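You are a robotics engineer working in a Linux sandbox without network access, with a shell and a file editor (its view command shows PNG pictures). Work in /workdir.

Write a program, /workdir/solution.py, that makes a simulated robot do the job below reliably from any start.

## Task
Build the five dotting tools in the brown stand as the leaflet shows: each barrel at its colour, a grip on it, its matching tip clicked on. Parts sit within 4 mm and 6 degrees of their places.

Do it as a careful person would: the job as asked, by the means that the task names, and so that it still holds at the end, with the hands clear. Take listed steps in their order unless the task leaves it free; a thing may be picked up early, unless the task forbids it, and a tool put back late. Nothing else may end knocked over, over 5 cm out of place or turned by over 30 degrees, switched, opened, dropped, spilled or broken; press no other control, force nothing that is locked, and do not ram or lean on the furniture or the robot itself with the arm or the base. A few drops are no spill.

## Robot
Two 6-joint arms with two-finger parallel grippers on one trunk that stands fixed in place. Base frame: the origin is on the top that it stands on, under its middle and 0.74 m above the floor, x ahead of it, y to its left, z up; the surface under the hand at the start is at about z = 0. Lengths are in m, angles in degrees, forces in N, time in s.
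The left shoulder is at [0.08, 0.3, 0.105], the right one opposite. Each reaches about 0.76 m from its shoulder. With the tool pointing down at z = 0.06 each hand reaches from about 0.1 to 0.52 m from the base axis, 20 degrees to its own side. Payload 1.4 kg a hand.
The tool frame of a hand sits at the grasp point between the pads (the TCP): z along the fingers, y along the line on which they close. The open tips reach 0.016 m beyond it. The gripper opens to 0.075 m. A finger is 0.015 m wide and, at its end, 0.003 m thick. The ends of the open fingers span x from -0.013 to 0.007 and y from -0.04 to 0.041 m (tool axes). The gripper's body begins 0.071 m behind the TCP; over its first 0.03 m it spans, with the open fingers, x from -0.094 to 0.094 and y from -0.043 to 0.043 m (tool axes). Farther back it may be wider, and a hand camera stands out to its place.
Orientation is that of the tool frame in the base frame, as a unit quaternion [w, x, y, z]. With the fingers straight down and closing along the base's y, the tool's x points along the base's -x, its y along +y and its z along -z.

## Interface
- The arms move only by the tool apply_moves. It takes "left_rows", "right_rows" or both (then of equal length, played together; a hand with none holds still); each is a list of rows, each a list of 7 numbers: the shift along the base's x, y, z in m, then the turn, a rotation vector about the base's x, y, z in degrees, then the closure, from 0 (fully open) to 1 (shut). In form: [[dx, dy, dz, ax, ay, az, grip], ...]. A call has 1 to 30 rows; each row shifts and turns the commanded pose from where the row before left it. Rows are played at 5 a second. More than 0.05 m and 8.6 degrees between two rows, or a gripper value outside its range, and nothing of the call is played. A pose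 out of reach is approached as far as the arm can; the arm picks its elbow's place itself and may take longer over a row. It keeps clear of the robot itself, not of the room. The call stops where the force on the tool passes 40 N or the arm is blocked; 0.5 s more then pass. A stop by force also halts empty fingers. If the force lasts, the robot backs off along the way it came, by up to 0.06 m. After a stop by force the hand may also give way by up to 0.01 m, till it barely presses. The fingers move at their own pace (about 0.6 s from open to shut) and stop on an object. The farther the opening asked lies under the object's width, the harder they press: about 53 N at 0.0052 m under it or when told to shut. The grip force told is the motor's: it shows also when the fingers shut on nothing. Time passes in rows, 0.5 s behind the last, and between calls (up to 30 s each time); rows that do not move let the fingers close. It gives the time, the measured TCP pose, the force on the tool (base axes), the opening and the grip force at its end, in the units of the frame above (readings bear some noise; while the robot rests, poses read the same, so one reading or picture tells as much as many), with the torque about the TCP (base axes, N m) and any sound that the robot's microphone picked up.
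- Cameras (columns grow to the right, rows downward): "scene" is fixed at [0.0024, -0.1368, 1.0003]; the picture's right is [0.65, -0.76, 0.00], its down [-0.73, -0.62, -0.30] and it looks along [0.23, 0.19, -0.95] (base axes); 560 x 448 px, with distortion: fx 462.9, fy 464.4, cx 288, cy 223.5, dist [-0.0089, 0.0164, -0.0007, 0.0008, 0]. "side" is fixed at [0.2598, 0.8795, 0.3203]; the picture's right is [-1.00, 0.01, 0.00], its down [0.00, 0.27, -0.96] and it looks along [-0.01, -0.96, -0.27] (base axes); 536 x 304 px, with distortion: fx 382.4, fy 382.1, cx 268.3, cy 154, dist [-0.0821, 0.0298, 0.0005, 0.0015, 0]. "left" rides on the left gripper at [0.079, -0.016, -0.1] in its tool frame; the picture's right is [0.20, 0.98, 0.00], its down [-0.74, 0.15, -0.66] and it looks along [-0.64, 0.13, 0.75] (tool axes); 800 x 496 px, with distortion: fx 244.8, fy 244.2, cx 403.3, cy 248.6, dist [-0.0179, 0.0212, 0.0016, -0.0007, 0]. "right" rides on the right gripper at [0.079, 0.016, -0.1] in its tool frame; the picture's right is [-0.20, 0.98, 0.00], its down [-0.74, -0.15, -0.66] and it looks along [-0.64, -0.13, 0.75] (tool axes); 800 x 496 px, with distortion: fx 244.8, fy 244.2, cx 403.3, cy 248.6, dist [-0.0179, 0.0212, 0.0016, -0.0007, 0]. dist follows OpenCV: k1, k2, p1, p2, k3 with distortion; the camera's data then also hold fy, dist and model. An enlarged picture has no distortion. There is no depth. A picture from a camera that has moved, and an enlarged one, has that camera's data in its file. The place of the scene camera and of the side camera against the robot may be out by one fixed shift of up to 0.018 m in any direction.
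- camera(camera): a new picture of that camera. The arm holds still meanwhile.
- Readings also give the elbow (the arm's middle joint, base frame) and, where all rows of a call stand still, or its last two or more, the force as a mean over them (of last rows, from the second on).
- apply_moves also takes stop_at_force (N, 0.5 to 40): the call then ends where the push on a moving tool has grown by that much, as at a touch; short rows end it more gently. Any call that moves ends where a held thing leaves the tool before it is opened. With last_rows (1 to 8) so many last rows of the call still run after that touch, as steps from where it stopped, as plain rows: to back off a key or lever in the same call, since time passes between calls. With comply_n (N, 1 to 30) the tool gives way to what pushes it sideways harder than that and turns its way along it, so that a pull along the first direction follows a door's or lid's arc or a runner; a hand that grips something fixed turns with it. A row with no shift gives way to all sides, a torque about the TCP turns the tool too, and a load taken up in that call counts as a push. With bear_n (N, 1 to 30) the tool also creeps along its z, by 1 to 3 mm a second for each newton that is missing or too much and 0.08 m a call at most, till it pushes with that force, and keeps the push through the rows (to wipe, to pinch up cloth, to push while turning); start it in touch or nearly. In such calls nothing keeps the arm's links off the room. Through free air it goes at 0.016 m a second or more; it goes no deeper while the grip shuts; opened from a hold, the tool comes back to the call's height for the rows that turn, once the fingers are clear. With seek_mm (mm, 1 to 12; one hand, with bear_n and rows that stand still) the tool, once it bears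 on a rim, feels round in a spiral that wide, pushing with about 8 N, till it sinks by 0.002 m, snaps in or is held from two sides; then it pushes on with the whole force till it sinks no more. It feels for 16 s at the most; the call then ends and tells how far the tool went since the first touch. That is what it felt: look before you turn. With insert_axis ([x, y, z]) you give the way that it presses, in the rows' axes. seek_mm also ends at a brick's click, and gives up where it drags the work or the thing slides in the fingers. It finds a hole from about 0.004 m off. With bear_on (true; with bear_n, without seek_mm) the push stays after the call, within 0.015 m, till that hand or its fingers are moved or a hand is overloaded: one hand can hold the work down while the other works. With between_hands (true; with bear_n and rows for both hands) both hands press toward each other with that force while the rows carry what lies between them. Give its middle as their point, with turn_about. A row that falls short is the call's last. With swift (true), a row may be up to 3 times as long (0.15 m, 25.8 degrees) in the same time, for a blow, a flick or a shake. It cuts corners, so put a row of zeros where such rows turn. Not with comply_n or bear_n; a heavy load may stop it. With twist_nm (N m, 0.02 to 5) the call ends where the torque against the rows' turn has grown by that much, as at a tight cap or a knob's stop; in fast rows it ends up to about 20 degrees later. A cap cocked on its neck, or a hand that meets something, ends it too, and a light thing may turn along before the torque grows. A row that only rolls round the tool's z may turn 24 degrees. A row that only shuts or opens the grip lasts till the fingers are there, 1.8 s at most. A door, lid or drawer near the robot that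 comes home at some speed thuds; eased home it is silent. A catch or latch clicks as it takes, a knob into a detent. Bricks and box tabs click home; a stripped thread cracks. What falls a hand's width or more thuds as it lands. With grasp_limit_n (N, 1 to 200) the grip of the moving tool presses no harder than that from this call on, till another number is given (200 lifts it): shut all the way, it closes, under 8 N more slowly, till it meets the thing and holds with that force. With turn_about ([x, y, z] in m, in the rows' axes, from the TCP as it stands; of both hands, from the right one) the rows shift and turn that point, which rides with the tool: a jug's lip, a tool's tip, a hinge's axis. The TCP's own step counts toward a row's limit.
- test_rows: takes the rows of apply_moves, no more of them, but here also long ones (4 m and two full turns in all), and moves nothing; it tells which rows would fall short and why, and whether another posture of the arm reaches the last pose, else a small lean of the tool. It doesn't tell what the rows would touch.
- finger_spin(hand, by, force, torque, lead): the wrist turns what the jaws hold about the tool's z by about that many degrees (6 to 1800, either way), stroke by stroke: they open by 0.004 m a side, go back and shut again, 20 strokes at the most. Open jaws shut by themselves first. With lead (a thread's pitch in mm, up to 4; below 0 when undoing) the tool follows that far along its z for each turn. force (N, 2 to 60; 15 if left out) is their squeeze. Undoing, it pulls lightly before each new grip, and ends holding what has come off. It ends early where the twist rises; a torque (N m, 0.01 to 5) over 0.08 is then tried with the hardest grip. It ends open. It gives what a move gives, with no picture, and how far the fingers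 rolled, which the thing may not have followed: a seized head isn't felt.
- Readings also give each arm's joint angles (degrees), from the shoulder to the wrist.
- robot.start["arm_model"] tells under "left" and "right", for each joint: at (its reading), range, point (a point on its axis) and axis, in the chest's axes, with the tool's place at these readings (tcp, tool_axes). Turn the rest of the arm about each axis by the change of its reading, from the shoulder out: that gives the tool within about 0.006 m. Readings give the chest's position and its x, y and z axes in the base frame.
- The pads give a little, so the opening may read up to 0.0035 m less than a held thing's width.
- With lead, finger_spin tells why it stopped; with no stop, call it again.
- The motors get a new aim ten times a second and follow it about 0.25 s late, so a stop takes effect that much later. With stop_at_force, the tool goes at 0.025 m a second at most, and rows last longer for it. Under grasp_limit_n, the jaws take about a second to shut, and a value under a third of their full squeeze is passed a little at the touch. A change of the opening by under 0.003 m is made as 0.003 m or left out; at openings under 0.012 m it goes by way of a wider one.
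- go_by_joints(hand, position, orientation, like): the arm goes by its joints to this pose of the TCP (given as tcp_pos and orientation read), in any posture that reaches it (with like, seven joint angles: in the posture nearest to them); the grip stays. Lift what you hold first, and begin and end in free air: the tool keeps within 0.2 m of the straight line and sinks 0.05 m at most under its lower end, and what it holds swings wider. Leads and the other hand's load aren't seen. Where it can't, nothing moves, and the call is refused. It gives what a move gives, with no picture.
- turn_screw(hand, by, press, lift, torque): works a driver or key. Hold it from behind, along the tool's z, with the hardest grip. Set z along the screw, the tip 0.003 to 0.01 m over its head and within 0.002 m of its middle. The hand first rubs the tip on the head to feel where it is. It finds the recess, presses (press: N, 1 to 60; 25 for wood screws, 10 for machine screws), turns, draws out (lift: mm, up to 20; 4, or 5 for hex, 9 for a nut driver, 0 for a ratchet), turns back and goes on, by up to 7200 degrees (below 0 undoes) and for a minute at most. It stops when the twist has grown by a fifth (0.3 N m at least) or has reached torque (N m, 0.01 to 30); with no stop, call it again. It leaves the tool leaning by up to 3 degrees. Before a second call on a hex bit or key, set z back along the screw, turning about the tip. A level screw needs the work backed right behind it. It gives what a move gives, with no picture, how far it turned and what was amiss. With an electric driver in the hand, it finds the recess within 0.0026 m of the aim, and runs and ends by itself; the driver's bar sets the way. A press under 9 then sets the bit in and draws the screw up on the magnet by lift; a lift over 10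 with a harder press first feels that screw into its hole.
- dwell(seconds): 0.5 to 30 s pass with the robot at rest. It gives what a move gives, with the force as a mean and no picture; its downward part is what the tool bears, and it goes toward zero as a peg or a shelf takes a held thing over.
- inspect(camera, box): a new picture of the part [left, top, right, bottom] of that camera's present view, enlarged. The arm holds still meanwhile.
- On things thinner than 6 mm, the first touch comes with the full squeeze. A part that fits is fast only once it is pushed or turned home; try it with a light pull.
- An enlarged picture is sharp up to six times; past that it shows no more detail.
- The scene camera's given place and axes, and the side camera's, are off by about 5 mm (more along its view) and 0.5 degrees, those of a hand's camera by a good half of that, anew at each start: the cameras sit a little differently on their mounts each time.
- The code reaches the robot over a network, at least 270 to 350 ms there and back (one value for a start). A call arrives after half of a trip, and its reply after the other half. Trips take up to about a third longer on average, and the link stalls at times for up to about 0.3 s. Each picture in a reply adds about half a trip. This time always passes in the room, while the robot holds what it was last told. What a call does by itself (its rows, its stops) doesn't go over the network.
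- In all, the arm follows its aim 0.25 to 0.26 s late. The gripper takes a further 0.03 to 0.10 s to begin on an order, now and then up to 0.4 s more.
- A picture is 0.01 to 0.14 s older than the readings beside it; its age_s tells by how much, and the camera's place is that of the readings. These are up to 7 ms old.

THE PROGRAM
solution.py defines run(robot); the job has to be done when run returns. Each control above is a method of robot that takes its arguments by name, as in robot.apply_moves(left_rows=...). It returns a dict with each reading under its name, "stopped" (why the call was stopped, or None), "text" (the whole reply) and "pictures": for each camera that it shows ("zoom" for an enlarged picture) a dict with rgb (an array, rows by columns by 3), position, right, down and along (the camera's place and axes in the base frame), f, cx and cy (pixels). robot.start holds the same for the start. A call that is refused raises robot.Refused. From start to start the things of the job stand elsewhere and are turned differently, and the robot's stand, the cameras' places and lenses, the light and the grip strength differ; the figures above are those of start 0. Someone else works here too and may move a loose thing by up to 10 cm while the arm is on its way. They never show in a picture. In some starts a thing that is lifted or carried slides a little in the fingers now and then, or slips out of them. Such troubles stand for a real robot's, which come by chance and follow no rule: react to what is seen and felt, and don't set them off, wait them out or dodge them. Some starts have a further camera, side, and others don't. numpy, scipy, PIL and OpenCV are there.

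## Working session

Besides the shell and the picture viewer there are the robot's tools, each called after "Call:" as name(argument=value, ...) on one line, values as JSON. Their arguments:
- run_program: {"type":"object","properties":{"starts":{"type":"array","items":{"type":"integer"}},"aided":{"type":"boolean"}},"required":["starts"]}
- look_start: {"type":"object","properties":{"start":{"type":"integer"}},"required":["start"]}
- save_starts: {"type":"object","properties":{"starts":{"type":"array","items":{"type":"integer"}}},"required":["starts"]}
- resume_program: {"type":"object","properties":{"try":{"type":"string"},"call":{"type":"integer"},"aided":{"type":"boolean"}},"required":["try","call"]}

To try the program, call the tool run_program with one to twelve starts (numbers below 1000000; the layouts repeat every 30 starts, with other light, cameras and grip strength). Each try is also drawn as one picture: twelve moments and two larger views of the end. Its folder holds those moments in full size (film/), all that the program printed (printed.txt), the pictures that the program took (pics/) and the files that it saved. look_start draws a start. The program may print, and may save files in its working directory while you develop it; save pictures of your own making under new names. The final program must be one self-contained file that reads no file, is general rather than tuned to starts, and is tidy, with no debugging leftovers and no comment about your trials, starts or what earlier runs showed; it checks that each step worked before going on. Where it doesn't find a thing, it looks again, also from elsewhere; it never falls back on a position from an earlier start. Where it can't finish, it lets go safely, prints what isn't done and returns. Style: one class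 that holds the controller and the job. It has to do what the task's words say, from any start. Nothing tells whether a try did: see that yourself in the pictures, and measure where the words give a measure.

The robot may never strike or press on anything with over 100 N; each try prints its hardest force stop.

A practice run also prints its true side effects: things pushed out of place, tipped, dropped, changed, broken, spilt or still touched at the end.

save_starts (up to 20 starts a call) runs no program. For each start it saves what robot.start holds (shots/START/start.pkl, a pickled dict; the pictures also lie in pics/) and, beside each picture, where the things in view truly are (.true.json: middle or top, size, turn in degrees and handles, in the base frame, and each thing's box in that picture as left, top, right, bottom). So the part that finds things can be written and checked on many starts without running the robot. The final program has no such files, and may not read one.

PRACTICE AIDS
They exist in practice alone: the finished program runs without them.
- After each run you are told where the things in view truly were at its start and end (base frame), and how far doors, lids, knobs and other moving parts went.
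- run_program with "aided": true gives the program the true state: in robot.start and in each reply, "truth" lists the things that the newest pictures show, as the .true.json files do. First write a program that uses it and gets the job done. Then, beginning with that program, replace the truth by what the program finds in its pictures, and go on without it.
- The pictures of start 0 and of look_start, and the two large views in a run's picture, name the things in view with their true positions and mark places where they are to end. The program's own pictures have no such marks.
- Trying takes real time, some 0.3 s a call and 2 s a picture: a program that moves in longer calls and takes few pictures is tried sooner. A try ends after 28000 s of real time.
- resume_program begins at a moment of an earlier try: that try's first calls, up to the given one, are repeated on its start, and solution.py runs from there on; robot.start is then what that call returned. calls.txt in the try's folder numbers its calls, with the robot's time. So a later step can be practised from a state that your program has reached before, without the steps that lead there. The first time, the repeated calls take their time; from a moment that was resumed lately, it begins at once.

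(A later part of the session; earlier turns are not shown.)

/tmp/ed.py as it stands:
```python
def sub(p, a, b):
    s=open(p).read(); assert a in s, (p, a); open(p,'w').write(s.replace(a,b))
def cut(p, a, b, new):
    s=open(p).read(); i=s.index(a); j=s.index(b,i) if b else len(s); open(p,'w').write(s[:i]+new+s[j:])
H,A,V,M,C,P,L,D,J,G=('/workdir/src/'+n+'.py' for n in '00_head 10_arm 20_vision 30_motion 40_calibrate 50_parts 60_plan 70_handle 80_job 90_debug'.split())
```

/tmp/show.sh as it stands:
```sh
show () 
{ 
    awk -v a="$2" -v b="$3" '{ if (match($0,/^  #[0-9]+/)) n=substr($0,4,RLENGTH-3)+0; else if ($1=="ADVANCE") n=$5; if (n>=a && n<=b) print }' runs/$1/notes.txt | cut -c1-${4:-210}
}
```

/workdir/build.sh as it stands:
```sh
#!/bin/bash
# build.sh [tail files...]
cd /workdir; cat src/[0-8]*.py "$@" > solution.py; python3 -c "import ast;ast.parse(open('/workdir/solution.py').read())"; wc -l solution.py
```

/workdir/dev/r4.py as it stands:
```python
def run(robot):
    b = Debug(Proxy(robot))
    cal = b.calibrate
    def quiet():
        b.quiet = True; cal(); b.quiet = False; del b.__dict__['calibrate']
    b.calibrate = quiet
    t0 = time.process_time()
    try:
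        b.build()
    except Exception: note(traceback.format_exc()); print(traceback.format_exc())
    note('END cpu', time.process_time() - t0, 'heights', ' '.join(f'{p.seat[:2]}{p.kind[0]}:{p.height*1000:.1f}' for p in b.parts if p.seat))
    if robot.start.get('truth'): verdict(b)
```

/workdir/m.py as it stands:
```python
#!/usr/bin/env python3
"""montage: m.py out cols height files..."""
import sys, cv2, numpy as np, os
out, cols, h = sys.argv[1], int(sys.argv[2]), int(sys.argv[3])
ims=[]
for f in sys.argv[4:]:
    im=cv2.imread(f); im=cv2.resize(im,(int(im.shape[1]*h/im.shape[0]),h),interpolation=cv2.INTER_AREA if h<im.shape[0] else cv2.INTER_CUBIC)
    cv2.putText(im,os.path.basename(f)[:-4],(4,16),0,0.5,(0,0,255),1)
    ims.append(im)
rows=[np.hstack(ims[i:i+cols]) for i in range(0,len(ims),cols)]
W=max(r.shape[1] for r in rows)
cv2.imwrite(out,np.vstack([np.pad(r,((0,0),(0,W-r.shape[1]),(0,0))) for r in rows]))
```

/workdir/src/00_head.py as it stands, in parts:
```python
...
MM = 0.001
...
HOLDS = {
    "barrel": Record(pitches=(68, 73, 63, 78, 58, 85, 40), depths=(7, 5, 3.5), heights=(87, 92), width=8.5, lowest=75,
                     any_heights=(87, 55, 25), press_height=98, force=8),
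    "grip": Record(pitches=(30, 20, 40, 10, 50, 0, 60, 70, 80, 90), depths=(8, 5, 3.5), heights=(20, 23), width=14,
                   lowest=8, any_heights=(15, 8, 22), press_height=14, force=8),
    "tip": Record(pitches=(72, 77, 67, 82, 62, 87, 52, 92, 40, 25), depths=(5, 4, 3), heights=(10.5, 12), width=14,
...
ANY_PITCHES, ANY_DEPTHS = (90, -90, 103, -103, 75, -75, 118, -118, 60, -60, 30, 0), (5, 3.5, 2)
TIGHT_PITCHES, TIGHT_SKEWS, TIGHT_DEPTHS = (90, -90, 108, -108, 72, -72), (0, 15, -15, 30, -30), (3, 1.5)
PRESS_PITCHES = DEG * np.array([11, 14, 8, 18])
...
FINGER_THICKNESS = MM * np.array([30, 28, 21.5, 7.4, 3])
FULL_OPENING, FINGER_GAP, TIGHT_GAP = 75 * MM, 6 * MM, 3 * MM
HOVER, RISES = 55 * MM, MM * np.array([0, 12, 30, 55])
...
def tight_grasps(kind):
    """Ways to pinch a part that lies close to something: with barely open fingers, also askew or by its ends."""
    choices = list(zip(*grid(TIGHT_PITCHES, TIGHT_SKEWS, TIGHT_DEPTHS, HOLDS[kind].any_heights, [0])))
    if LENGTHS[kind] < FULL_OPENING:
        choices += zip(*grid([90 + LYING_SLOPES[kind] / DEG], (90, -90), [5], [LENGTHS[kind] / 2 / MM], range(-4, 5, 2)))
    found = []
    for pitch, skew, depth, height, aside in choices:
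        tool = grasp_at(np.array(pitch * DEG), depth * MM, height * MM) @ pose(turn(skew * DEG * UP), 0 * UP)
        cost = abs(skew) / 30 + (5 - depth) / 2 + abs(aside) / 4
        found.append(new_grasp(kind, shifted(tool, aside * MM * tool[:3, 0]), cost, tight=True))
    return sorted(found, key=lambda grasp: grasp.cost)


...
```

```bash
cd /workdir; cat > /tmp/e4.py <<'EOF'
exec(open('/tmp/ed.py').read())
sub(H,"TIGHT_PITCHES, TIGHT_SKEWS, TIGHT_DEPTHS = (90, -90, 108, -108, 72, -72), (0, 15, -15, 30, -30), (3, 1.5)","TIGHT_PITCHES, TIGHT_SKEWS, TIGHT_DEPTHS = (90, -90, 103, -103, 75, -75, 118), (0, 15, -15, 30, -30), (3, 1.5, 0.5)")
sub(H,"FULL_OPENING, FINGER_GAP, TIGHT_GAP = 75 * MM, 6 * MM, 3 * MM","FULL_OPENING, FINGER_GAP, TIGHT_GAP = 75 * MM, 6 * MM, 2.5 * MM")
sub(H,"TIGHT_DEPTHS, HOLDS[kind].any_heights, [0])))","TIGHT_DEPTHS, (*HOLDS[kind].any_heights, 0), [0])))")
EOF
python3 /tmp/e4.py; ./build.sh src/90_debug.py dev/r4.py
```

```text
1951 solution.py
```

Call:
run_program(starts=[48,50,51,53,54,55,56,57,59])

```text
start 48: the program ran to its end; ended at 998 s after 637 calls; force stops 0; side effects: none; picture: runs/027_start48/film.png
truly, at the start (base frame, m): red tool barrel middle [0.269, 0.273, 0.024], turned 90.0 degrees; white ribbed grip middle [0.352, -0.179, 0.024], turned -152.0 degrees; yellow tool barrel middle [0.269, 0.357, 0.024], turned 90.0 degrees; white ribbed grip middle [0.298, -0.213, 0.024], turned -90.0 degrees; green tool barrel middle [0.269, 0.189, 0.024], turned 90.0 degrees; white ribbed grip middle [0.347, -0.26, 0.024], turned -120.0 degrees; blue tool barrel middle [0.269, 0.315, 0.024], turned 90.0 degrees; white ribbed grip middle [0.326, -0.319, 0.024], turned 158.0 degrees; purple tool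 barrel middle [0.269, 0.231, 0.024], turned 90.0 degrees; white ribbed grip middle [0.356, -0.355, 0.024], turned 100.0 degrees; red ball tip middle [0.176, -0.275, 0.014], turned 136.0 degrees; yellow ball tip middle [0.195, -0.143, 0.014], turned 150.0 degrees; green ball tip middle [0.242, -0.358, 0.014], turned 76.0 degrees; blue ball tip middle [0.179, -0.233, 0.014], turned -149.0 degrees; purple ball tip middle [0.233, -0.255, 0.029], turned -90.0 degrees; tool work board middle [0.298, 0.009, 0.012], turned -90.0 degrees
truly, at the end (base frame, m): red tool barrel middle [0.265, 0.101, 0.075], turned 70.0 degrees; white ribbed grip middle [0.265, 0.101, 0.108], turned -110.0 degrees; yellow tool barrel middle [0.265, 0.055, 0.075], turned 49.0 degrees; white ribbed grip middle [0.265, 0.009, 0.108], turned -49.0 degrees; green tool barrel middle [0.265, 0.009, 0.075], turned 40.0 degrees; white ribbed grip middle [0.264, -0.037, 0.108], turned -81.0 degrees; blue tool barrel middle [0.264, -0.037, 0.075], turned 29.0 degrees; white ribbed grip middle [0.265, 0.055, 0.108], turned -142.0 degrees; purple tool barrel middle [0.264, -0.083, 0.075], turned 31.0 degrees; white ribbed grip middle [0.264, -0.083, 0.108], turned 156.0 degrees; red ball tip middle [0.264, 0.101, 0.142], turned -122.0 degrees; yellow ball tip middle [0.265, 0.055, 0.142], turned -130.0 degrees; green ball tip middle [0.265, 0.009, 0.143], turned -127.0 degrees; blue ball tip middle [0.264, -0.038, 0.143], turned -117.0 degrees; purple ball tip middle [0.264, -0.084, 0.143], turned -153.0 degrees; brown tool stand middle [0.258, 0.009, 0.029], turned -90.0 degrees

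start 50: the program ran to its end; ended at 958 s after 661 calls; force stops 0; side effects: none; picture: runs/027_start50/film.png
truly, at the start (base frame, m): red tool barrel middle [0.319, 0.373, 0.024], turned 90.0 degrees; white ribbed grip middle [0.341, -0.049, 0.024], turned -59.0 degrees; yellow tool barrel middle [0.319, 0.457, 0.024], turned 90.0 degrees; white ribbed grip middle [0.348, -0.113, 0.024], turned -90.0 degrees; green tool barrel middle [0.319, 0.289, 0.024], turned 90.0 degrees; white ribbed grip middle [0.38, -0.18, 0.024], turned -140.0 degrees; blue tool barrel middle [0.319, 0.415, 0.024], turned 90.0 degrees; white ribbed grip middle [0.348, -0.197, 0.024], turned -90.0 degrees; purple tool barrel middle [0.319, 0.331, 0.024], turned 90.0 degrees; white ribbed grip middle [0.389, -0.258, 0.024], turned -164.0 degrees; red ball tip middle [0.283, -0.197, 0.028], turned -90.0 degrees; yellow ball tip middle [0.206, -0.08, 0.014], turned 110.0 degrees; green ball tip middle [0.23, -0.245, 0.014], turned -82.0 degrees; blue ball tip middle [0.238, -0.127, 0.014], turned -133.0 degrees; purple ball tip middle [0.232, -0.178, 0.015], turned -116.0 degrees; tool work board middle [0.348, 0.109, 0.012], turned -90.0 degrees
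truly, at the end (base frame, m): red tool barrel middle [0.314, 0.203, 0.075], turned 32.0 degrees; white ribbed grip middle [0.313, 0.111, 0.108], turned -33.0 degrees; yellow tool barrel middle [0.314, 0.157, 0.075], turned 99.0 degrees; white ribbed grip middle [0.314, 0.158, 0.108], turned -60.0 degrees; green tool barrel middle [0.313, 0.111, 0.075], turned 90.0 degrees; white ribbed grip middle [0.312, 0.02, 0.108], turned -82.0 degrees; blue tool barrel middle [0.313, 0.065, 0.075], turned 70.0 degrees; white ribbed grip middle [0.314, 0.203, 0.108], turned -47.0 degrees; purple tool barrel middle [0.312, 0.019, 0.075], turned 46.0 degrees; white ribbed grip middle [0.313, 0.065, 0.108], turned -122.0 degrees; red ball tip middle [0.314, 0.203, 0.142], turned -69.0 degrees; yellow ball tip middle [0.314, 0.157, 0.142], turned -149.0 degrees; green ball tip middle [0.313, 0.111, 0.143], turned -109.0 degrees; blue ball tip middle [0.313, 0.065, 0.143], turned 144.0 degrees; purple ball tip middle [0.312, 0.02, 0.143], turned -142.0 degrees; brown tool stand middle [0.307, 0.111, 0.029], turned -90.0 degrees

start 51: the program ran to its end; ended at 900 s after 615 calls; force stops 0; side effects: none; picture: runs/027_start51/film.png
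truly, at the start (base frame, m): red tool barrel middle [0.319, 0.373, 0.024], turned 90.0 degrees; white ribbed grip middle [0.362, -0.059, 0.024], turned -81.0 degrees; yellow tool barrel middle [0.319, 0.457, 0.024], turned 90.0 degrees; white ribbed grip middle [0.348, -0.113, 0.024], turned -90.0 degrees; green tool barrel middle [0.319, 0.289, 0.024], turned 90.0 degrees; white ribbed grip middle [0.361, -0.144, 0.024], turned -128.0 degrees; blue tool barrel middle [0.319, 0.415, 0.024], turned 90.0 degrees; white ribbed grip middle [0.364, -0.185, 0.024], turned -96.0 degrees; purple tool barrel middle [0.319, 0.331, 0.024], turned 90.0 degrees; white ribbed grip middle [0.39, -0.274, 0.024], turned 79.0 degrees; red ball tip middle [0.283, -0.197, 0.028], turned -90.0 degrees; yellow ball tip middle [0.212, -0.039, 0.014], turned -43.0 degrees; green ball tip middle [0.224, -0.217, 0.014], turned -36.0 degrees; blue ball tip middle [0.136, -0.142, 0.005], turned -82.0 degrees; purple ball tip middle [0.283, -0.155, 0.029], turned -90.0 degrees; tool work board middle [0.348, 0.109, 0.012], turned -90.0 degrees
truly, at the end (base frame, m): red tool barrel middle [0.314, 0.201, 0.075], turned 32.0 degrees; white ribbed grip middle [0.315, 0.155, 0.108], turned -62.0 degrees; yellow tool barrel middle [0.314, 0.155, 0.075], turned 100.0 degrees; white ribbed grip middle [0.314, 0.063, 0.108], turned -83.0 degrees; green tool barrel middle [0.314, 0.109, 0.075], turned 80.0 degrees; white ribbed grip middle [0.314, 0.017, 0.108], turned -103.0 degrees; blue tool barrel middle [0.314, 0.063, 0.075], turned 30.0 degrees; white ribbed grip middle [0.314, 0.201, 0.108], turned -53.0 degrees; purple tool barrel middle [0.314, 0.017, 0.075], turned 38.0 degrees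; white ribbed grip middle [0.314, 0.109, 0.108], turned 132.0 degrees; red ball tip middle [0.314, 0.201, 0.143], turned -81.0 degrees; yellow ball tip middle [0.314, 0.155, 0.143], turned -110.0 degrees; green ball tip middle [0.314, 0.11, 0.143], turned -110.0 degrees; blue ball tip middle [0.313, 0.063, 0.143], turned -63.0 degrees; purple ball tip middle [0.314, 0.018, 0.143], turned -62.0 degrees; brown tool stand middle [0.308, 0.109, 0.029], turned -90.0 degrees

start 53: the program ran to its end; ended at 576 s after 402 calls; force stops 0; side effects: none; picture: runs/027_start53/film.png
truly, at the start (base frame, m): red tool barrel middle [0.269, 0.373, 0.024], turned 90.0 degrees; white ribbed grip middle [0.346, -0.057, 0.024], turned 59.0 degrees; yellow tool barrel middle [0.269, 0.457, 0.024], turned 90.0 degrees; white ribbed grip middle [0.298, -0.113, 0.024], turned -90.0 degrees; green tool barrel middle [0.269, 0.289, 0.024], turned 90.0 degrees; white ribbed grip middle [0.298, -0.155, 0.024], turned -90.0 degrees; blue tool barrel middle [0.269, 0.415, 0.024], turned 90.0 degrees; white ribbed grip middle [0.298, -0.197, 0.024], turned -90.0 degrees; purple tool barrel middle [0.269, 0.331, 0.024], turned 90.0 degrees; white ribbed grip middle [0.291, -0.29, 0.024], turned -16.0 degrees; red ball tip middle [0.154, -0.184, 0.014], turned 138.0 degrees; yellow ball tip middle [0.194, -0.05, 0.014], turned -163.0 degrees; green ball tip middle [0.178, -0.252, 0.014], turned 41.0 degrees; blue ball tip middle [0.233, -0.113, 0.029], turned -90.0 degrees; purple ball tip middle [0.172, -0.13, 0.015], turned 160.0 degrees; tool work board middle [0.298, 0.109, 0.012], turned -90.0 degrees
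truly, at the end (base frame, m): red tool barrel middle [0.25, 0.282, 0.015], turned 15.0 degrees; white ribbed grip middle [0.346, -0.057, 0.024], turned 59.0 degrees; yellow tool barrel middle [0.269, 0.152, 0.075], turned 49.0 degrees; white ribbed grip middle [0.298, -0.113, 0.024], turned -90.0 degrees; green tool barrel middle [0.268, 0.107, 0.075], turned 49.0 degrees; white ribbed grip middle [0.298, -0.155, 0.024], turned -90.0 degrees; blue tool barrel middle [0.267, 0.06, 0.075], turned 40.0 degrees; white ribbed grip middle [0.298, -0.197, 0.024], turned -90.0 degrees; purple tool barrel middle [0.266, 0.014, 0.075], turned 38.0 degrees; white ribbed grip middle [0.291, -0.29, 0.024], turned -16.0 degrees; red ball tip middle [0.154, -0.185, 0.014], turned 167.0 degrees; yellow ball tip middle [0.194, -0.051, 0.014], turned -124.0 degrees; green ball tip middle [0.179, -0.252, 0.014], turned 1.0 degrees; blue ball tip middle [0.233, -0.113, 0.029], turned -90.0 degrees; purple ball tip middle [0.171, -0.131, 0.015], turned -154.0 degrees; brown tool stand middle [0.262, 0.107, 0.029], turned -91.0 degrees
Stopping: the hands could not be freed of the barrel for the red tool.
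Not done: the red tool's barrel is not in its place.
Not done: the red tool's grip is not in its place.
Not done: the yellow tool's grip is not in its place.
Not done: the green tool's grip is not in its place.
Not done: the blue tool's grip is not in its place.
Not done: the purple tool's grip is not in its place.
Not done: the red tool's tip is not in its place.
Not done: the yellow tool's tip is not in its place.
Not done: the green tool's tip is not in its place.
Not done: the blue tool's tip is not in its place.
Not done: the purple tool's tip is not in its place.

start 54: the program ran to its end; ended at 956 s after 632 calls; force stops 0; side effects: none; picture: runs/027_start54/film.png
truly, at the start (base frame, m): red tool barrel middle [0.319, 0.373, 0.024], turned 90.0 degrees; white ribbed grip middle [0.371, -0.014, 0.024], turned 48.0 degrees; yellow tool barrel middle [0.319, 0.457, 0.024], turned 90.0 degrees; white ribbed grip middle [0.348, -0.113, 0.024], turned -90.0 degrees; green tool barrel middle [0.319, 0.289, 0.024], turned 90.0 degrees; white ribbed grip middle [0.348, -0.155, 0.024], turned -90.0 degrees; blue tool barrel middle [0.319, 0.415, 0.024], turned 90.0 degrees; white ribbed grip middle [0.348, -0.197, 0.024], turned -90.0 degrees; purple tool barrel middle [0.319, 0.331, 0.024], turned 90.0 degrees; white ribbed grip middle [0.359, -0.281, 0.024], turned -97.0 degrees; red ball tip middle [0.29, -0.227, 0.014], turned -132.0 degrees; yellow ball tip middle [0.208, -0.049, 0.014], turned 38.0 degrees; green ball tip middle [0.165, -0.258, 0.005], turned 33.0 degrees; blue ball tip middle [0.283, -0.113, 0.029], turned -90.0 degrees; purple ball tip middle [0.201, -0.136, 0.015], turned 96.0 degrees; tool work board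 middle [0.348, 0.109, 0.012], turned -90.0 degrees
truly, at the end (base frame, m): red tool barrel middle [0.314, 0.2, 0.075], turned 100.0 degrees; white ribbed grip middle [0.315, 0.016, 0.108], turned 38.0 degrees; yellow tool barrel middle [0.314, 0.154, 0.075], turned 101.0 degrees; white ribbed grip middle [0.314, 0.154, 0.108], turned -76.0 degrees; green tool barrel middle [0.315, 0.109, 0.075], turned 69.0 degrees; white ribbed grip middle [0.315, 0.063, 0.108], turned -45.0 degrees; blue tool barrel middle [0.315, 0.063, 0.075], turned 50.0 degrees; white ribbed grip middle [0.314, 0.2, 0.108], turned -49.0 degrees; purple tool barrel middle [0.315, 0.017, 0.075], turned 41.0 degrees; white ribbed grip middle [0.315, 0.109, 0.108], turned -41.0 degrees; red ball tip middle [0.314, 0.2, 0.142], turned -120.0 degrees; yellow ball tip middle [0.314, 0.155, 0.142], turned -142.0 degrees; green ball tip middle [0.314, 0.109, 0.143], turned 165.0 degrees; blue ball tip middle [0.315, 0.063, 0.143], turned -69.0 degrees; purple ball tip middle [0.315, 0.017, 0.143], turned -155.0 degrees; brown tool stand middle [0.309, 0.108, 0.029], turned -90.0 degrees

start 55: the program ran to its end; ended at 969 s after 622 calls; force stops 0; side effects: none; picture: runs/027_start55/film.png
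truly, at the start (base frame, m): red tool barrel middle [0.269, 0.323, 0.024], turned 90.0 degrees; white ribbed grip middle [0.353, -0.131, 0.024], turned -88.0 degrees; yellow tool barrel middle [0.269, 0.407, 0.024], turned 90.0 degrees; white ribbed grip middle [0.355, -0.173, 0.024], turned -165.0 degrees; green tool barrel middle [0.269, 0.239, 0.024], turned 90.0 degrees; white ribbed grip middle [0.356, -0.213, 0.024], turned 38.0 degrees; blue tool barrel middle [0.269, 0.365, 0.024], turned 90.0 degrees; white ribbed grip middle [0.323, -0.252, 0.024], turned 62.0 degrees; purple tool barrel middle [0.269, 0.281, 0.024], turned 90.0 degrees; white ribbed grip middle [0.366, -0.272, 0.024], turned -157.0 degrees; red ball tip middle [0.233, -0.247, 0.028], turned -90.0 degrees; yellow ball tip middle [0.186, -0.113, 0.014], turned -123.0 degrees; green ball tip middle [0.235, -0.318, 0.014], turned 132.0 degrees; blue ball tip middle [0.185, -0.159, 0.014], turned -5.0 degrees; purple ball tip middle [0.191, -0.193, 0.015], turned -66.0 degrees; tool work board middle [0.298, 0.059, 0.012], turned -90.0 degrees
truly, at the end (base frame, m): red tool barrel middle [0.264, 0.151, 0.075], turned 60.0 degrees; white ribbed grip middle [0.264, 0.151, 0.108], turned -59.0 degrees; yellow tool barrel middle [0.264, 0.105, 0.075], turned 79.0 degrees; white ribbed grip middle [0.264, 0.059, 0.108], turned -127.0 degrees; green tool barrel middle [0.264, 0.059, 0.075], turned 59.0 degrees; white ribbed grip middle [0.264, -0.034, 0.108], turned 76.0 degrees; blue tool barrel middle [0.264, 0.013, 0.075], turned 39.0 degrees; white ribbed grip middle [0.264, 0.013, 0.108], turned 102.0 degrees; purple tool barrel middle [0.263, -0.033, 0.075], turned 30.0 degrees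; white ribbed grip middle [0.263, 0.105, 0.108], turned -96.0 degrees; red ball tip middle [0.264, 0.151, 0.142], turned -1.0 degrees; yellow ball tip middle [0.263, 0.105, 0.142], turned -131.0 degrees; green ball tip middle [0.264, 0.059, 0.143], turned -132.0 degrees; blue ball tip middle [0.263, 0.014, 0.143], turned -153.0 degrees; purple ball tip middle [0.263, -0.034, 0.143], turned -133.0 degrees; brown tool stand middle [0.258, 0.059, 0.029], turned -90.0 degrees

start 56: the program ran to its end; ended at 972 s after 605 calls; force stops 0; side effects: none; picture: runs/027_start56/film.png
truly, at the start (base frame, m): red tool barrel middle [0.319, 0.273, 0.024], turned 90.0 degrees; white ribbed grip middle [0.348, -0.171, 0.024], turned -90.0 degrees; yellow tool barrel middle [0.319, 0.357, 0.024], turned 90.0 degrees; white ribbed grip middle [0.377, -0.226, 0.024], turned -110.0 degrees; green tool barrel middle [0.319, 0.189, 0.024], turned 90.0 degrees; white ribbed grip middle [0.375, -0.269, 0.024], turned 105.0 degrees; blue tool barrel middle [0.319, 0.315, 0.024], turned 90.0 degrees; white ribbed grip middle [0.393, -0.307, 0.024], turned 72.0 degrees; purple tool barrel middle [0.319, 0.231, 0.024], turned 90.0 degrees; white ribbed grip middle [0.358, -0.331, 0.024], turned 116.0 degrees; red ball tip middle [0.243, -0.311, 0.014], turned -149.0 degrees; yellow ball tip middle [0.185, -0.176, 0.009], turned 111.0 degrees; green ball tip middle [0.217, -0.366, 0.014], turned -7.0 degrees; blue ball tip middle [0.283, -0.213, 0.029], turned -90.0 degrees; purple ball tip middle [0.209, -0.275, 0.015], turned -80.0 degrees; tool work board middle [0.348, 0.009, 0.012], turned -90.0 degrees
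truly, at the end (base frame, m): red tool barrel middle [0.313, 0.101, 0.075], turned 69.0 degrees; white ribbed grip middle [0.313, -0.038, 0.108], turned -68.0 degrees; yellow tool barrel middle [0.313, 0.055, 0.075], turned 51.0 degrees; white ribbed grip middle [0.313, 0.055, 0.108], turned -70.0 degrees; green tool barrel middle [0.313, 0.009, 0.075], turned 40.0 degrees; white ribbed grip middle [0.313, 0.009, 0.108], turned 147.0 degrees; blue tool barrel middle [0.313, -0.038, 0.075], turned 39.0 degrees; white ribbed grip middle [0.313, 0.101, 0.108], turned 139.0 degrees; purple tool barrel middle [0.313, -0.084, 0.075], turned 31.0 degrees; white ribbed grip middle [0.314, -0.084, 0.108], turned 167.0 degrees; red ball tip middle [0.312, 0.101, 0.142], turned -143.0 degrees; yellow ball tip middle [0.313, 0.055, 0.143], turned 118.0 degrees; green ball tip middle [0.313, 0.009, 0.142], turned -128.0 degrees; blue ball tip middle [0.313, -0.037, 0.143], turned -39.0 degrees; purple ball tip middle [0.313, -0.084, 0.143], turned -130.0 degrees; brown tool stand middle [0.307, 0.008, 0.029], turned -90.0 degrees

start 57: the program ran to its end; ended at 1013 s after 682 calls; force stops 0; side effects: none; picture: runs/027_start57/film.png
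truly, at the start (base frame, m): red tool barrel middle [0.319, 0.273, 0.024], turned 90.0 degrees; white ribbed grip middle [0.337, -0.178, 0.024], turned -47.0 degrees; yellow tool barrel middle [0.319, 0.357, 0.024], turned 90.0 degrees; white ribbed grip middle [0.397, -0.237, 0.024], turned 95.0 degrees; green tool barrel middle [0.319, 0.189, 0.024], turned 90.0 degrees; white ribbed grip middle [0.402, -0.278, 0.024], turned -19.0 degrees; blue tool barrel middle [0.319, 0.315, 0.024], turned 90.0 degrees; white ribbed grip middle [0.348, -0.297, 0.024], turned -90.0 degrees; purple tool barrel middle [0.319, 0.231, 0.024], turned 90.0 degrees; white ribbed grip middle [0.39, -0.346, 0.024], turned 74.0 degrees; red ball tip middle [0.228, -0.32, 0.014], turned -173.0 degrees; yellow ball tip middle [0.225, -0.173, 0.014], turned -173.0 degrees; green ball tip middle [0.26, -0.397, 0.009], turned -141.0 degrees; blue ball tip middle [0.283, -0.213, 0.029], turned -90.0 degrees; purple ball tip middle [0.222, -0.254, 0.015], turned 67.0 degrees; tool work board middle [0.348, 0.009, 0.012], turned -90.0 degrees
truly, at the end (base frame, m): red tool barrel middle [0.315, 0.1, 0.075], turned 29.0 degrees; white ribbed grip middle [0.315, 0.008, 0.108], turned -17.0 degrees; yellow tool barrel middle [0.315, 0.054, 0.075], turned 50.0 degrees; white ribbed grip middle [0.315, -0.038, 0.108], turned 125.0 degrees; green tool barrel middle [0.315, 0.009, 0.075], turned 38.0 degrees; white ribbed grip middle [0.315, -0.084, 0.108], turned 16.0 degrees; blue tool barrel middle [0.315, -0.037, 0.075], turned 39.0 degrees; white ribbed grip middle [0.315, 0.054, 0.108], turned -41.0 degrees; purple tool barrel middle [0.315, -0.084, 0.075], turned 29.0 degrees; white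 ribbed grip middle [0.315, 0.1, 0.108], turned 134.0 degrees; red ball tip middle [0.315, 0.101, 0.142], turned -129.0 degrees; yellow ball tip middle [0.315, 0.054, 0.142], turned 150.0 degrees; green ball tip middle [0.315, 0.009, 0.142], turned -149.0 degrees; blue ball tip middle [0.315, -0.037, 0.143], turned -51.0 degrees; purple ball tip middle [0.314, -0.083, 0.143], turned -151.0 degrees; brown tool stand middle [0.309, 0.008, 0.029], turned -90.0 degrees

start 59: the program ran to its end; ended at 1074 s after 741 calls; force stops 0; side effects: none; picture: runs/027_start59/film.png
truly, at the start (base frame, m): red tool barrel middle [0.269, 0.323, 0.024], turned 90.0 degrees; white ribbed grip middle [0.324, -0.018, 0.024], turned 129.0 degrees; yellow tool barrel middle [0.269, 0.407, 0.024], turned 90.0 degrees; white ribbed grip middle [0.298, -0.163, 0.024], turned -90.0 degrees; green tool barrel middle [0.269, 0.239, 0.024], turned 90.0 degrees; white ribbed grip middle [0.308, -0.218, 0.024], turned -31.0 degrees; blue tool barrel middle [0.269, 0.365, 0.024], turned 90.0 degrees; white ribbed grip middle [0.298, -0.247, 0.024], turned -90.0 degrees; purple tool barrel middle [0.269, 0.281, 0.024], turned 90.0 degrees; white ribbed grip middle [0.352, -0.264, 0.024], turned -150.0 degrees; red ball tip middle [0.233, -0.247, 0.028], turned -90.0 degrees; yellow ball tip middle [0.186, -0.077, 0.014], turned 178.0 degrees; green ball tip middle [0.239, -0.308, 0.014], turned -119.0 degrees; blue ball tip middle [0.233, -0.163, 0.029], turned -90.0 degrees; purple ball tip middle [0.19, -0.19, 0.015], turned 97.0 degrees; tool work board middle [0.298, 0.059, 0.012], turned -90.0 degrees
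truly, at the end (base frame, m): red tool barrel middle [0.277, 0.145, 0.075], turned 58.0 degrees; white ribbed grip middle [0.268, -0.038, 0.108], turned 48.0 degrees; yellow tool barrel middle [0.275, 0.099, 0.075], turned 47.0 degrees; white ribbed grip middle [0.27, 0.007, 0.108], turned -64.0 degrees; green tool barrel middle [0.273, 0.054, 0.075], turned 57.0 degrees; white ribbed grip middle [0.277, 0.145, 0.108], turned 7.0 degrees; blue tool barrel middle [0.27, 0.007, 0.075], turned 37.0 degrees; white ribbed grip middle [0.275, 0.099, 0.108], turned -43.0 degrees; purple tool barrel middle [0.268, -0.039, 0.075], turned 27.0 degrees; white ribbed grip middle [0.273, 0.054, 0.108], turned -104.0 degrees; red ball tip middle [0.277, 0.145, 0.142], turned -4.0 degrees; yellow ball tip middle [0.274, 0.1, 0.142], turned -147.0 degrees; green ball tip middle [0.272, 0.054, 0.143], turned -110.0 degrees; blue ball tip middle [0.27, 0.007, 0.143], turned -33.0 degrees; purple ball tip middle [0.268, -0.039, 0.143], turned -146.0 degrees; brown tool stand middle [0.267, 0.054, 0.029], turned -93.0 degrees
```

```bash
cd /workdir; for s in 48 50 51 53 54 55 56 57 59; do echo "== $s"; grep -E "SETBACK|DOUBTED|REPLAN|STAGED|END|Trace" runs/027_start$s/notes.txt | cut -c1-170; done
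```

```text
== 48
TAKE right red tip [ 176.12 -280.82   15.34] [-0.71  0.66 -0.24] cost 0.48 grasp pitch 90 STAGED
TAKE right blue tip [ 181.07 -231.68   15.4 ] [-0.84 -0.5  -0.21] cost 1.2 grasp pitch 118 STAGED
SETBACK 577 the purple tip slipped out of the fingers
END cpu 127.448584906 heights pub:-0.0 blb:-0.2 grb:0.1 yeb:-0.2 reb:-0.1 reg:-0.1 yeg:-0.1 grg:-0.1 blg:-0.1 pug:-0.1 ret:-1.5 yet:-0.9 grt:-1.2 blt:-0.3 put:-1.4
== 50
TAKE right purple tip [ 233.63 -171.23   15.53] [-0.46 -0.87 -0.19] cost 0.05 grasp pitch 90 STAGED
END cpu 125.207836212 heights pub:-0.0 blb:-0.1 grb:0.1 yeb:-0.5 reb:0.4 reg:-0.1 yeg:-0.2 grg:0.0 blg:-0.0 pug:-0.1 ret:-1.3 yet:-1.0 grt:-0.6 blt:-0.6 put:-0.9
== 51
END cpu 116.153832674 heights pub:-0.0 blb:-0.2 grb:0.3 yeb:-0.5 reb:-0.2 reg:-0.2 yeg:-0.2 grg:0.2 blg:-0.1 pug:-0.1 ret:0.9 yet:0.1 grt:1.0 blt:0.3 put:0.1
== 53
SETBACK 78 the blue barrel slipped out of the fingers
SETBACK 251 the barrel does not go onto the red tool
SETBACK 321 the barrel does not go onto the red tool
SETBACK 321 there is no room to lay the red barrel down
SETBACK 397 the barrel does not go onto the red tool
SETBACK 397 there is no room to lay the red barrel down
SETBACK 397 there is no room to lay the red barrel down
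SETBACK 397 there is no room to lay the red barrel down
SETBACK 397 there is no room to lay the red barrel down
SETBACK 397 there is no room to lay the red barrel down
SETBACK 397 there is no room to lay the red barrel down
SETBACK 397 there is no room to lay the red barrel down
SETBACK 397 there is no room to lay the red barrel down
SETBACK 397 there is no room to lay the red barrel down
SETBACK 397 there is no room to lay the red barrel down
SETBACK 397 there is no room to lay the red barrel down
SETBACK 397 there is no room to lay the red barrel down
SETBACK 397 there is no room to lay the red barrel down
SETBACK 397 there is no room to lay the red barrel down
SETBACK 397 there is no room to lay the red barrel down
SETBACK 397 there is no room to lay the red barrel down
SETBACK 397 there is no room to lay the red barrel down
SETBACK 397 there is no room to lay the red barrel down
END cpu 113.35236883 heights pub:-0.1 blb:-0.1 grb:0.0 yeb:-0.1
== 54
TAKE right red tip [ 291.36 -222.96   15.2 ] [-0.64 -0.73 -0.23] cost 0.06 grasp pitch 90 STAGED
END cpu 119.755232362 heights pub:0.2 blb:0.1 grb:0.1 yeb:0.4 reb:0.2 reg:-0.2 yeg:-0.2 grg:-0.0 blg:-0.0 pug:-0.0 ret:-1.2 yet:-1.1 grt:-0.8 blt:-0.2 put:-0.1
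== 55
TAKE right yellow tip [ 187.54 -109.22   15.26] [-0.53 -0.82 -0.22] cost 0.02 grasp pitch 90 STAGED
TAKE right blue tip [ 174.23 -158.7    15.22] [ 0.97 -0.06 -0.24] cost 1.76 grasp pitch 103 STAGED
END cpu 127.329647099 heights pub:0.0 blb:-0.2 grb:0.1 yeb:-0.1 reb:-0.1 reg:-0.0 yeg:0.0 grg:0.0 blg:-0.1 pug:-0.1 ret:-0.8 yet:-1.2 grt:-0.9 blt:-1.0 put:-1.2
== 56
TAKE right red tip [ 245.47 -314.02   15.34] [-0.96  0.18 -0.24] cost 0.05 grasp pitch 90 STAGED
SETBACK 547 no hand can get at a tip for the purple tool
END cpu 120.40357356899999 heights pub:-0.0 blb:-0.2 grb:0.1 yeb:0.1 reb:-0.2 reg:-0.2 yeg:-0.1 grg:-0.1 blg:-0.1 pug:-0.2 ret:-1.2 yet:-0.2 grt:-1.1 blt:-1.5 put:-1.6
== 57
TAKE right red tip [ 230.15 -322.89   15.13] [-0.8   0.55 -0.24] cost 0.05 grasp pitch 90 STAGED
TAKE right green tip [ 260.2  -403.46    6.35] [-0.37  0.92 -0.12] cost 0.16 grasp pitch 90 STAGED
END cpu 128.271299878 heights pub:0.2 blb:0.2 grb:0.0 yeb:-0.1 reb:-0.2 reg:-0.2 yeg:-0.1 grg:-0.1 blg:0.1 pug:0.1 ret:-1.3 yet:-1.1 grt:-0.8 blt:-1.0 put:-0.6
== 59
SETBACK 232 the barrel does not go onto the red tool
SETBACK 278 the barrel does not go onto the red tool
END cpu 152.023011577 heights pub:0.1 blb:-0.2 grb:0.2 yeb:-0.1 reb:0.1 reg:-0.0 yeg:-0.1 grg:-0.1 blg:-0.1 pug:-0.1 ret:-0.6 yet:-1.6 grt:0.2 blt:-0.4 put:-1.3
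```

```bash
cd /workdir; . /tmp/show.sh; show 027_start53 172 232 200 | grep -v "^    fit"
```

```text
ADVANCE barrel red call 172
TAKE left red barrel [264.65 373.25  23.98] [ 1.   -0.01 -0.01] cost 0.98 grasp pitch 73 direct
  #173 t=294.1 l n=1 d=[0. 0. 0.] w=[0. 0. 0.] g=0.73  p [257.9 160.3 166.1] dr [0. 0. 0.] F [-0.7, 1.0, -0.8] o 0.0206 0.1   
  #174 t=298.3 l n=16 d=[ 41.2 213.8 -77.9] w=[24.  87.3 34.5] g=0.73  p [298.8 372.5  88.7] dr [31.2 86.1 31.5] F [-2.8, -0.5, -0.2] o 0.0206 0.1   
  detect pic 175 whg:0.91 grt:1.00 whg:0.89 put:0.96 whg:0.96 whg:0.89 whg:0.82 yet:0.98 blt:0.87 ret:0.95 reb:0.94
  #176 t=301.8 l n=3 d=[  1.3   2.2 -35.9] w=[-0.1  0.  -0.4] g=0.73 {'stop_at_force': 15} p [299.3 375.3  53.7] dr [-0.3  0.1 -0.2] F [0.2, -0.5, 0.1] o 0.0206 0.1   
  #178 t=304.2 l n=3 d=[  1.   -0.4 -20.8] w=[ 0.2  0.2 -0.2] g=0.73 {'stop_at_force': 12} p [300.6 375.6  32. ] dr [ 0.4  0.1 -0.4] F [-0.7, -0.1, 1.8] o 0.0206 0.1   
  #179 t=305.5 l n=1 d=[0. 0. 0.] w=[0. 0. 0.] g=1.00  p [300.1 374.6  31.6] dr [-0.3  0.   0.2] F [0.1, -0.6, 1.5] o 0.0075 49.7   
  #180 t=307.2 l n=4 d=[-0.7 -0.2 55. ] w=[-0.  0.  0.] g=1.00  p [298.7 375.4  84.4] dr [ 0.1 -0.1 -0. ] F [0.4, -0.8, -1.4] o 0.0075 50.3   
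  in hand: pitch 73.6 depth 7.7 (7.0) height 86.8 (87.0)
ADVANCE barrel red call 181
  #182 t=312.3 l n=16 d=[ -42.7 -173.1   77.3] w=[-17.  -86.3 -31.5] g=1.00  p [256.7 202.8 163.6] dr [-16.3 -89.7 -15.7] F [-0.3, -0.7, 0.7] o 0.0075 50.0   
  >> off [-0.61  3.36 51.77] tilt [-0.04 -0.72] seat [264.58 199.38  16.82] [0.16 0.09] sup [[0.86, 0.0], [0.89, 0.98]] sd [0.33 0.11 0.12]
  #185 t=315.4 l n=2 d=[  0.6  -2.3 -19.7] w=[-0.7  0.  -0. ] g=1.00  p [256.7 200.9 143.8] dr [-0.4  0.1 -0. ] F [-0.7, -2.4, 1.0] o 0.0075 49.7   
  >> off [ 0.38  2.99 30.99] tilt [-0.03 -0.33] seat [265.27 197.12  18.18] [-0.22  0.28] sup [[0.83, 0.25], [0.85, 0.93]] sd [0.35 0.11 0.13]
  #188 t=318.2 l n=1 d=[-0.4 -2.6  1. ] w=[-0.3  0.  -0. ] g=1.00  p [256.9 197.6 144.1] dr [-0.4  0.1 -0. ] F [0.7, 2.0, -1.4] o 0.0075 50.3   
  >> off [ 0.98  1.76 30.39] tilt [0.13 0.13] seat [264.78 194.26  19.  ] [-0.17  0.16] sup [[0.82, 0.49], [0.88, 0.88]] sd [0.34 0.11 0.12]
  #191 t=321.1 l n=1 d=[-1.3 -2.1  1.5] w=[ 0.1 -0.1  0. ] g=1.00  p [255.1 195.6 147.1] dr [-0.3 -0.2 -0. ] F [0.0, 1.9, -0.8] o 0.0075 50.3   
  >> off [ 0.62  1.52 32.97] tilt [-0.15  0.17] seat [264.51 192.35  19.81] [-0.41  0.3 ] sup [[0.87, 0.15], [0.87, 0.7]] sd [0.35 0.11 0.12]
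  #194 t=323.9 l n=1 d=[-0.4 -1.9 -1. ] w=[0.2 0.2 0. ] g=1.00  p [255.2 193.7 145.7] dr [ 0.2  0.1 -0. ] F [0.6, 2.1, 1.7] o 0.0075 50.3   
  >> off [ 0.21  0.07 31.48] tilt [-0.13  0.06] seat [263.1  192.34  19.18] [-0.24  0.31] sup [[0.83, 0.16], [0.89, 0.61]] sd [0.34 0.11 0.13]
  #197 t=327.0 l n=3 d=[ 0.  -0.  -6.5] w=[ 0. -0.  0.] g=1.00  p [256.8 193.3 141. ] dr [-0.4 -0.3  0.2] F [-1.2, 0.1, 1.9] o 0.0075 50.6   
  >> off [ 2.55 -1.59 28.42] tilt [-0.69  0.72] seat [262.75 193.35  17.52] [ 0.12 -0.03] sup [[0.88, 0.53], [0.82, 0.86]] sd [0.5  0.14 0.17]
  #200 t=331.6 l n=10 d=[0. 0. 0.] w=[0. 0. 0.] g=1.00  p [255.8 193.3 141.1] dr [-0.3 -0.  -0.2] F [1.8, -0.1, 1.4] o 0.0075 50.2   
  >> off [ 1.82 -1.96 28.73] tilt [-0.59  1.01] seat [262.7  193.09  17.35] [ 0.14 -0.1 ] sup [[0.87, 0.56], [0.8, 0.91]] sd [0.44 0.12 0.16]
  #203 t=336.2 l n=10 d=[0. 0. 0.] w=[0. 0. 0.] g=1.00  p [255.6 193.3 141.2] dr [0.2 0.1 0.1] F [2.4, 1.1, 0.3] o 0.0075 49.9   
  >> off [ 1.77 -0.95 28.75] tilt [-0.49  0.84] seat [262.43 192.39  17.48] [ 0.06 -0.09] sup [[0.87, 0.52], [0.8, 0.9]] sd [0.43 0.12 0.16]
  #206 t=339.1 l n=1 d=[ 0.  -0.  11.4] w=[ 0. -0.  0.] g=1.00  p [255.8 193.4 150.3] dr [0.1 0.1 0.1] F [0.2, 1.4, -3.8] o 0.0075 50.5   
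  >> off [-0.19 -4.96 38.3 ] tilt [-0.24  0.63] seat [264.06 196.63  17.41] [ 0.06 -0.04] sup [[0.89, 0.05], [0.89, 0.97]] sd [0.32 0.11 0.12]
  #209 t=341.9 l n=1 d=[ 0.7  4.  -6.2] w=[0.7 0.2 0. ] g=1.00  p [256.1 197.8 145.2] dr [ 0.5  0.1 -0.1] F [1.0, -1.3, -1.2] o 0.0075 49.5   
  >> off [ 0.68  3.26 31.  ] tilt [-0.12 -0.2 ] seat [263.59 193.84  19.34] [-0.27  0.28] sup [[0.9, 0.17], [0.86, 0.68]] sd [0.33 0.11 0.12]
  #212 t=344.6 l n=1 d=[-0.6 -3.1  1. ] w=[-0.2  0.1 -0. ] g=1.00  p [254.6 195.3 143.9] dr [ 0.4  0.1 -0.1] F [0.4, 1.2, -0.7] o 0.0075 49.9   
  >> off [-1.54 -0.59 29.94] tilt [-0.23 -0.35] seat [264.41 195.66  19.11] [-0.   0.1] sup [[0.89, 0.49], [0.87, 0.65]] sd [0.32 0.11 0.12]
  #215 t=347.2 l n=1 d=[2.  1.2 2.1] w=[-0.3  0.2  0. ] g=1.00  p [257.1 196.3 146.1] dr [-0.1  0.5  0.4] F [-1.0, 0.3, 0.0] o 0.0075 49.8   
  >> off [ 0.29  0.03 33.28] tilt [ 0.33 -0.11] seat [263.65 195.98  17.62] [-0.04 -0.  ] sup [[0.86, 0.07], [0.9, 0.94]] sd [0.33 0.11 0.13]
  #218 t=350.3 l n=3 d=[ 0.  -0.  -8.3] w=[ 0. -0.  0.] g=1.00  p [257.7 195.6 140.9] dr [-0.6 -0.5 -0.1] F [0.7, 0.1, 3.6] o 0.0075 50.2   
  >> off [ 2.37 -0.91 28.64] tilt [-0.24  0.42] seat [263.66 195.09  17.32] [-0.11  0.01] sup [[0.84, 0.48], [0.86, 0.89]] sd [0.41 0.12 0.15]
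  #221 t=354.9 l n=10 d=[0. 0. 0.] w=[0. 0. 0.] g=1.00  p [257.9 195.4 141.1] dr [ 0.1 -0.  -0.1] F [1.0, 0.2, -0.9] o 0.0075 50.3   
  >> off [ 2.5  -1.14 28.65] tilt [-0.16  0.4 ] seat [263.78 195.18  17.47] [-0.13 -0.01] sup [[0.86, 0.52], [0.9, 0.89]] sd [0.41 0.12 0.15]
  #224 t=359.6 l n=10 d=[0. 0. 0.] w=[0. 0. 0.] g=1.00  p [258.2 195.1 141.2] dr [-0.3 -0.1  0.1] F [1.3, -0.6, 0.3] o 0.0075 49.6   
  >> off [ 2.99 -1.01 28.59] tilt [-0.16  0.56] seat [263.91 194.53  17.73] [-0.12 -0.  ] sup [[0.88, 0.47], [0.86, 0.91]] sd [0.41 0.12 0.15]
  #227 t=362.3 l n=1 d=[ 0.  -0.  13.2] w=[ 0. -0.  0.] g=1.00  p [257.  195.5 151.2] dr [ 0.5  0.3 -0.1] F [0.4, 1.0, -1.6] o 0.0075 49.8   
  >> off [ 0.3  -2.23 38.87] tilt [0.18 0.08] seat [263.93 196.62  17.14] [-0.03  0.09] sup [[0.87, 0.05], [0.91, 0.96]] sd [0.33 0.11 0.12]
  #230 t=365.0 l n=1 d=[-0.6  2.1 -6.9] w=[ 0.1 -0.2  0. ] g=1.00  p [255.9 197.2 145.9] dr [-0.2  0.   0. ] F [0.4, -1.0, 0.6] o 0.0075 49.5   
  >> off [-1.26 -1.5  33.79] tilt [0.19 0.14] seat [264.31 197.79  17.12] [0.02 0.11] sup [[0.87, 0.07], [0.9, 0.96]] sd [0.32 0.11 0.12]
```

```bash
cd /workdir; grep -E "pics \[(183|186|195|198|207|216), " runs/027_start53/notes.txt | cut -c1-230; f=$(grep -E "pics \[(183|195|198|216), " runs/027_start53/notes.txt | awk '{n=substr($1,4); printf "runs/027_start53/fit%03d.jpg ", n}'); python3 m.py v/a.png 1 400 $f
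```

```text
    fit33 pics [183, 184] ['barrel', 'stand'] support [[0.86, 0.0], [0.89, 0.98]] [ 0.27 -0.27  0.86] [-0.19 -0.26 -0.04] | [0.07 0.2  0.12] [ 0.01 -0.19 -0.01] | [ 0.58 -1.63 -1.69] [-0.08  0.12 -0.16] 0.5s
    fit34 pics [186, 187] ['barrel', 'stand'] support [[0.83, 0.25], [0.85, 0.93]] [ 0.71  0.05 -0.34] [-0.   -0.42  0.07] | [ 1.51 -0.1   0.47] [-0.18 -0.45 -0.05] | [ 0.25 -2.17 -0.03] [-0.27 -0.27 -0.15] 0.5s
    fit37 pics [195, 196] ['barrel', 'stand'] support [[0.83, 0.16], [0.89, 0.61]] [ 0.18 -0.07 -1.36] [0.11 0.01 0.25] | [-1.77  0.1  -0.72] [-0.09  0.14  0.01] | [-0.96 -0.    1.02] [-0.3  -0.28  0.23] 0.5s
    fit38 pics [198, 199] ['barrel', 'stand'] support [[0.88, 0.53], [0.82, 0.86]] [-1.76 -2.97 -0.3 ] [ 0.11  0.2  -0.15] | [ 0.12  0.07 -0.01] [ 0.03  0.08 -0.01] | [-0.07  0.82 -1.18] [0.04 0.08 0.06] 0.6s
    fit41 pics [207, 208] ['barrel', 'stand'] support [[0.89, 0.05], [0.89, 0.97]] [1.42 4.24 0.9 ] [-0.14  0.08 -0.07] | [-0.32 -0.05  0.36] [0.05 0.1  0.01] | [ 1.67  4.26 -1.31] [0.05 0.02 0.02] 0.6s
    fit44 pics [216, 217] ['barrel', 'stand'] support [[0.86, 0.07], [0.9, 0.94]] [-1.28 -2.84  1.99] [-0.32  0.22 -0.03] | [-0.54 -0.   -0.27] [-0.02 -0.    0.01] | [-0.05  0.26 -1.04] [ 0.01 -0.08  0.45] 0.5s
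```

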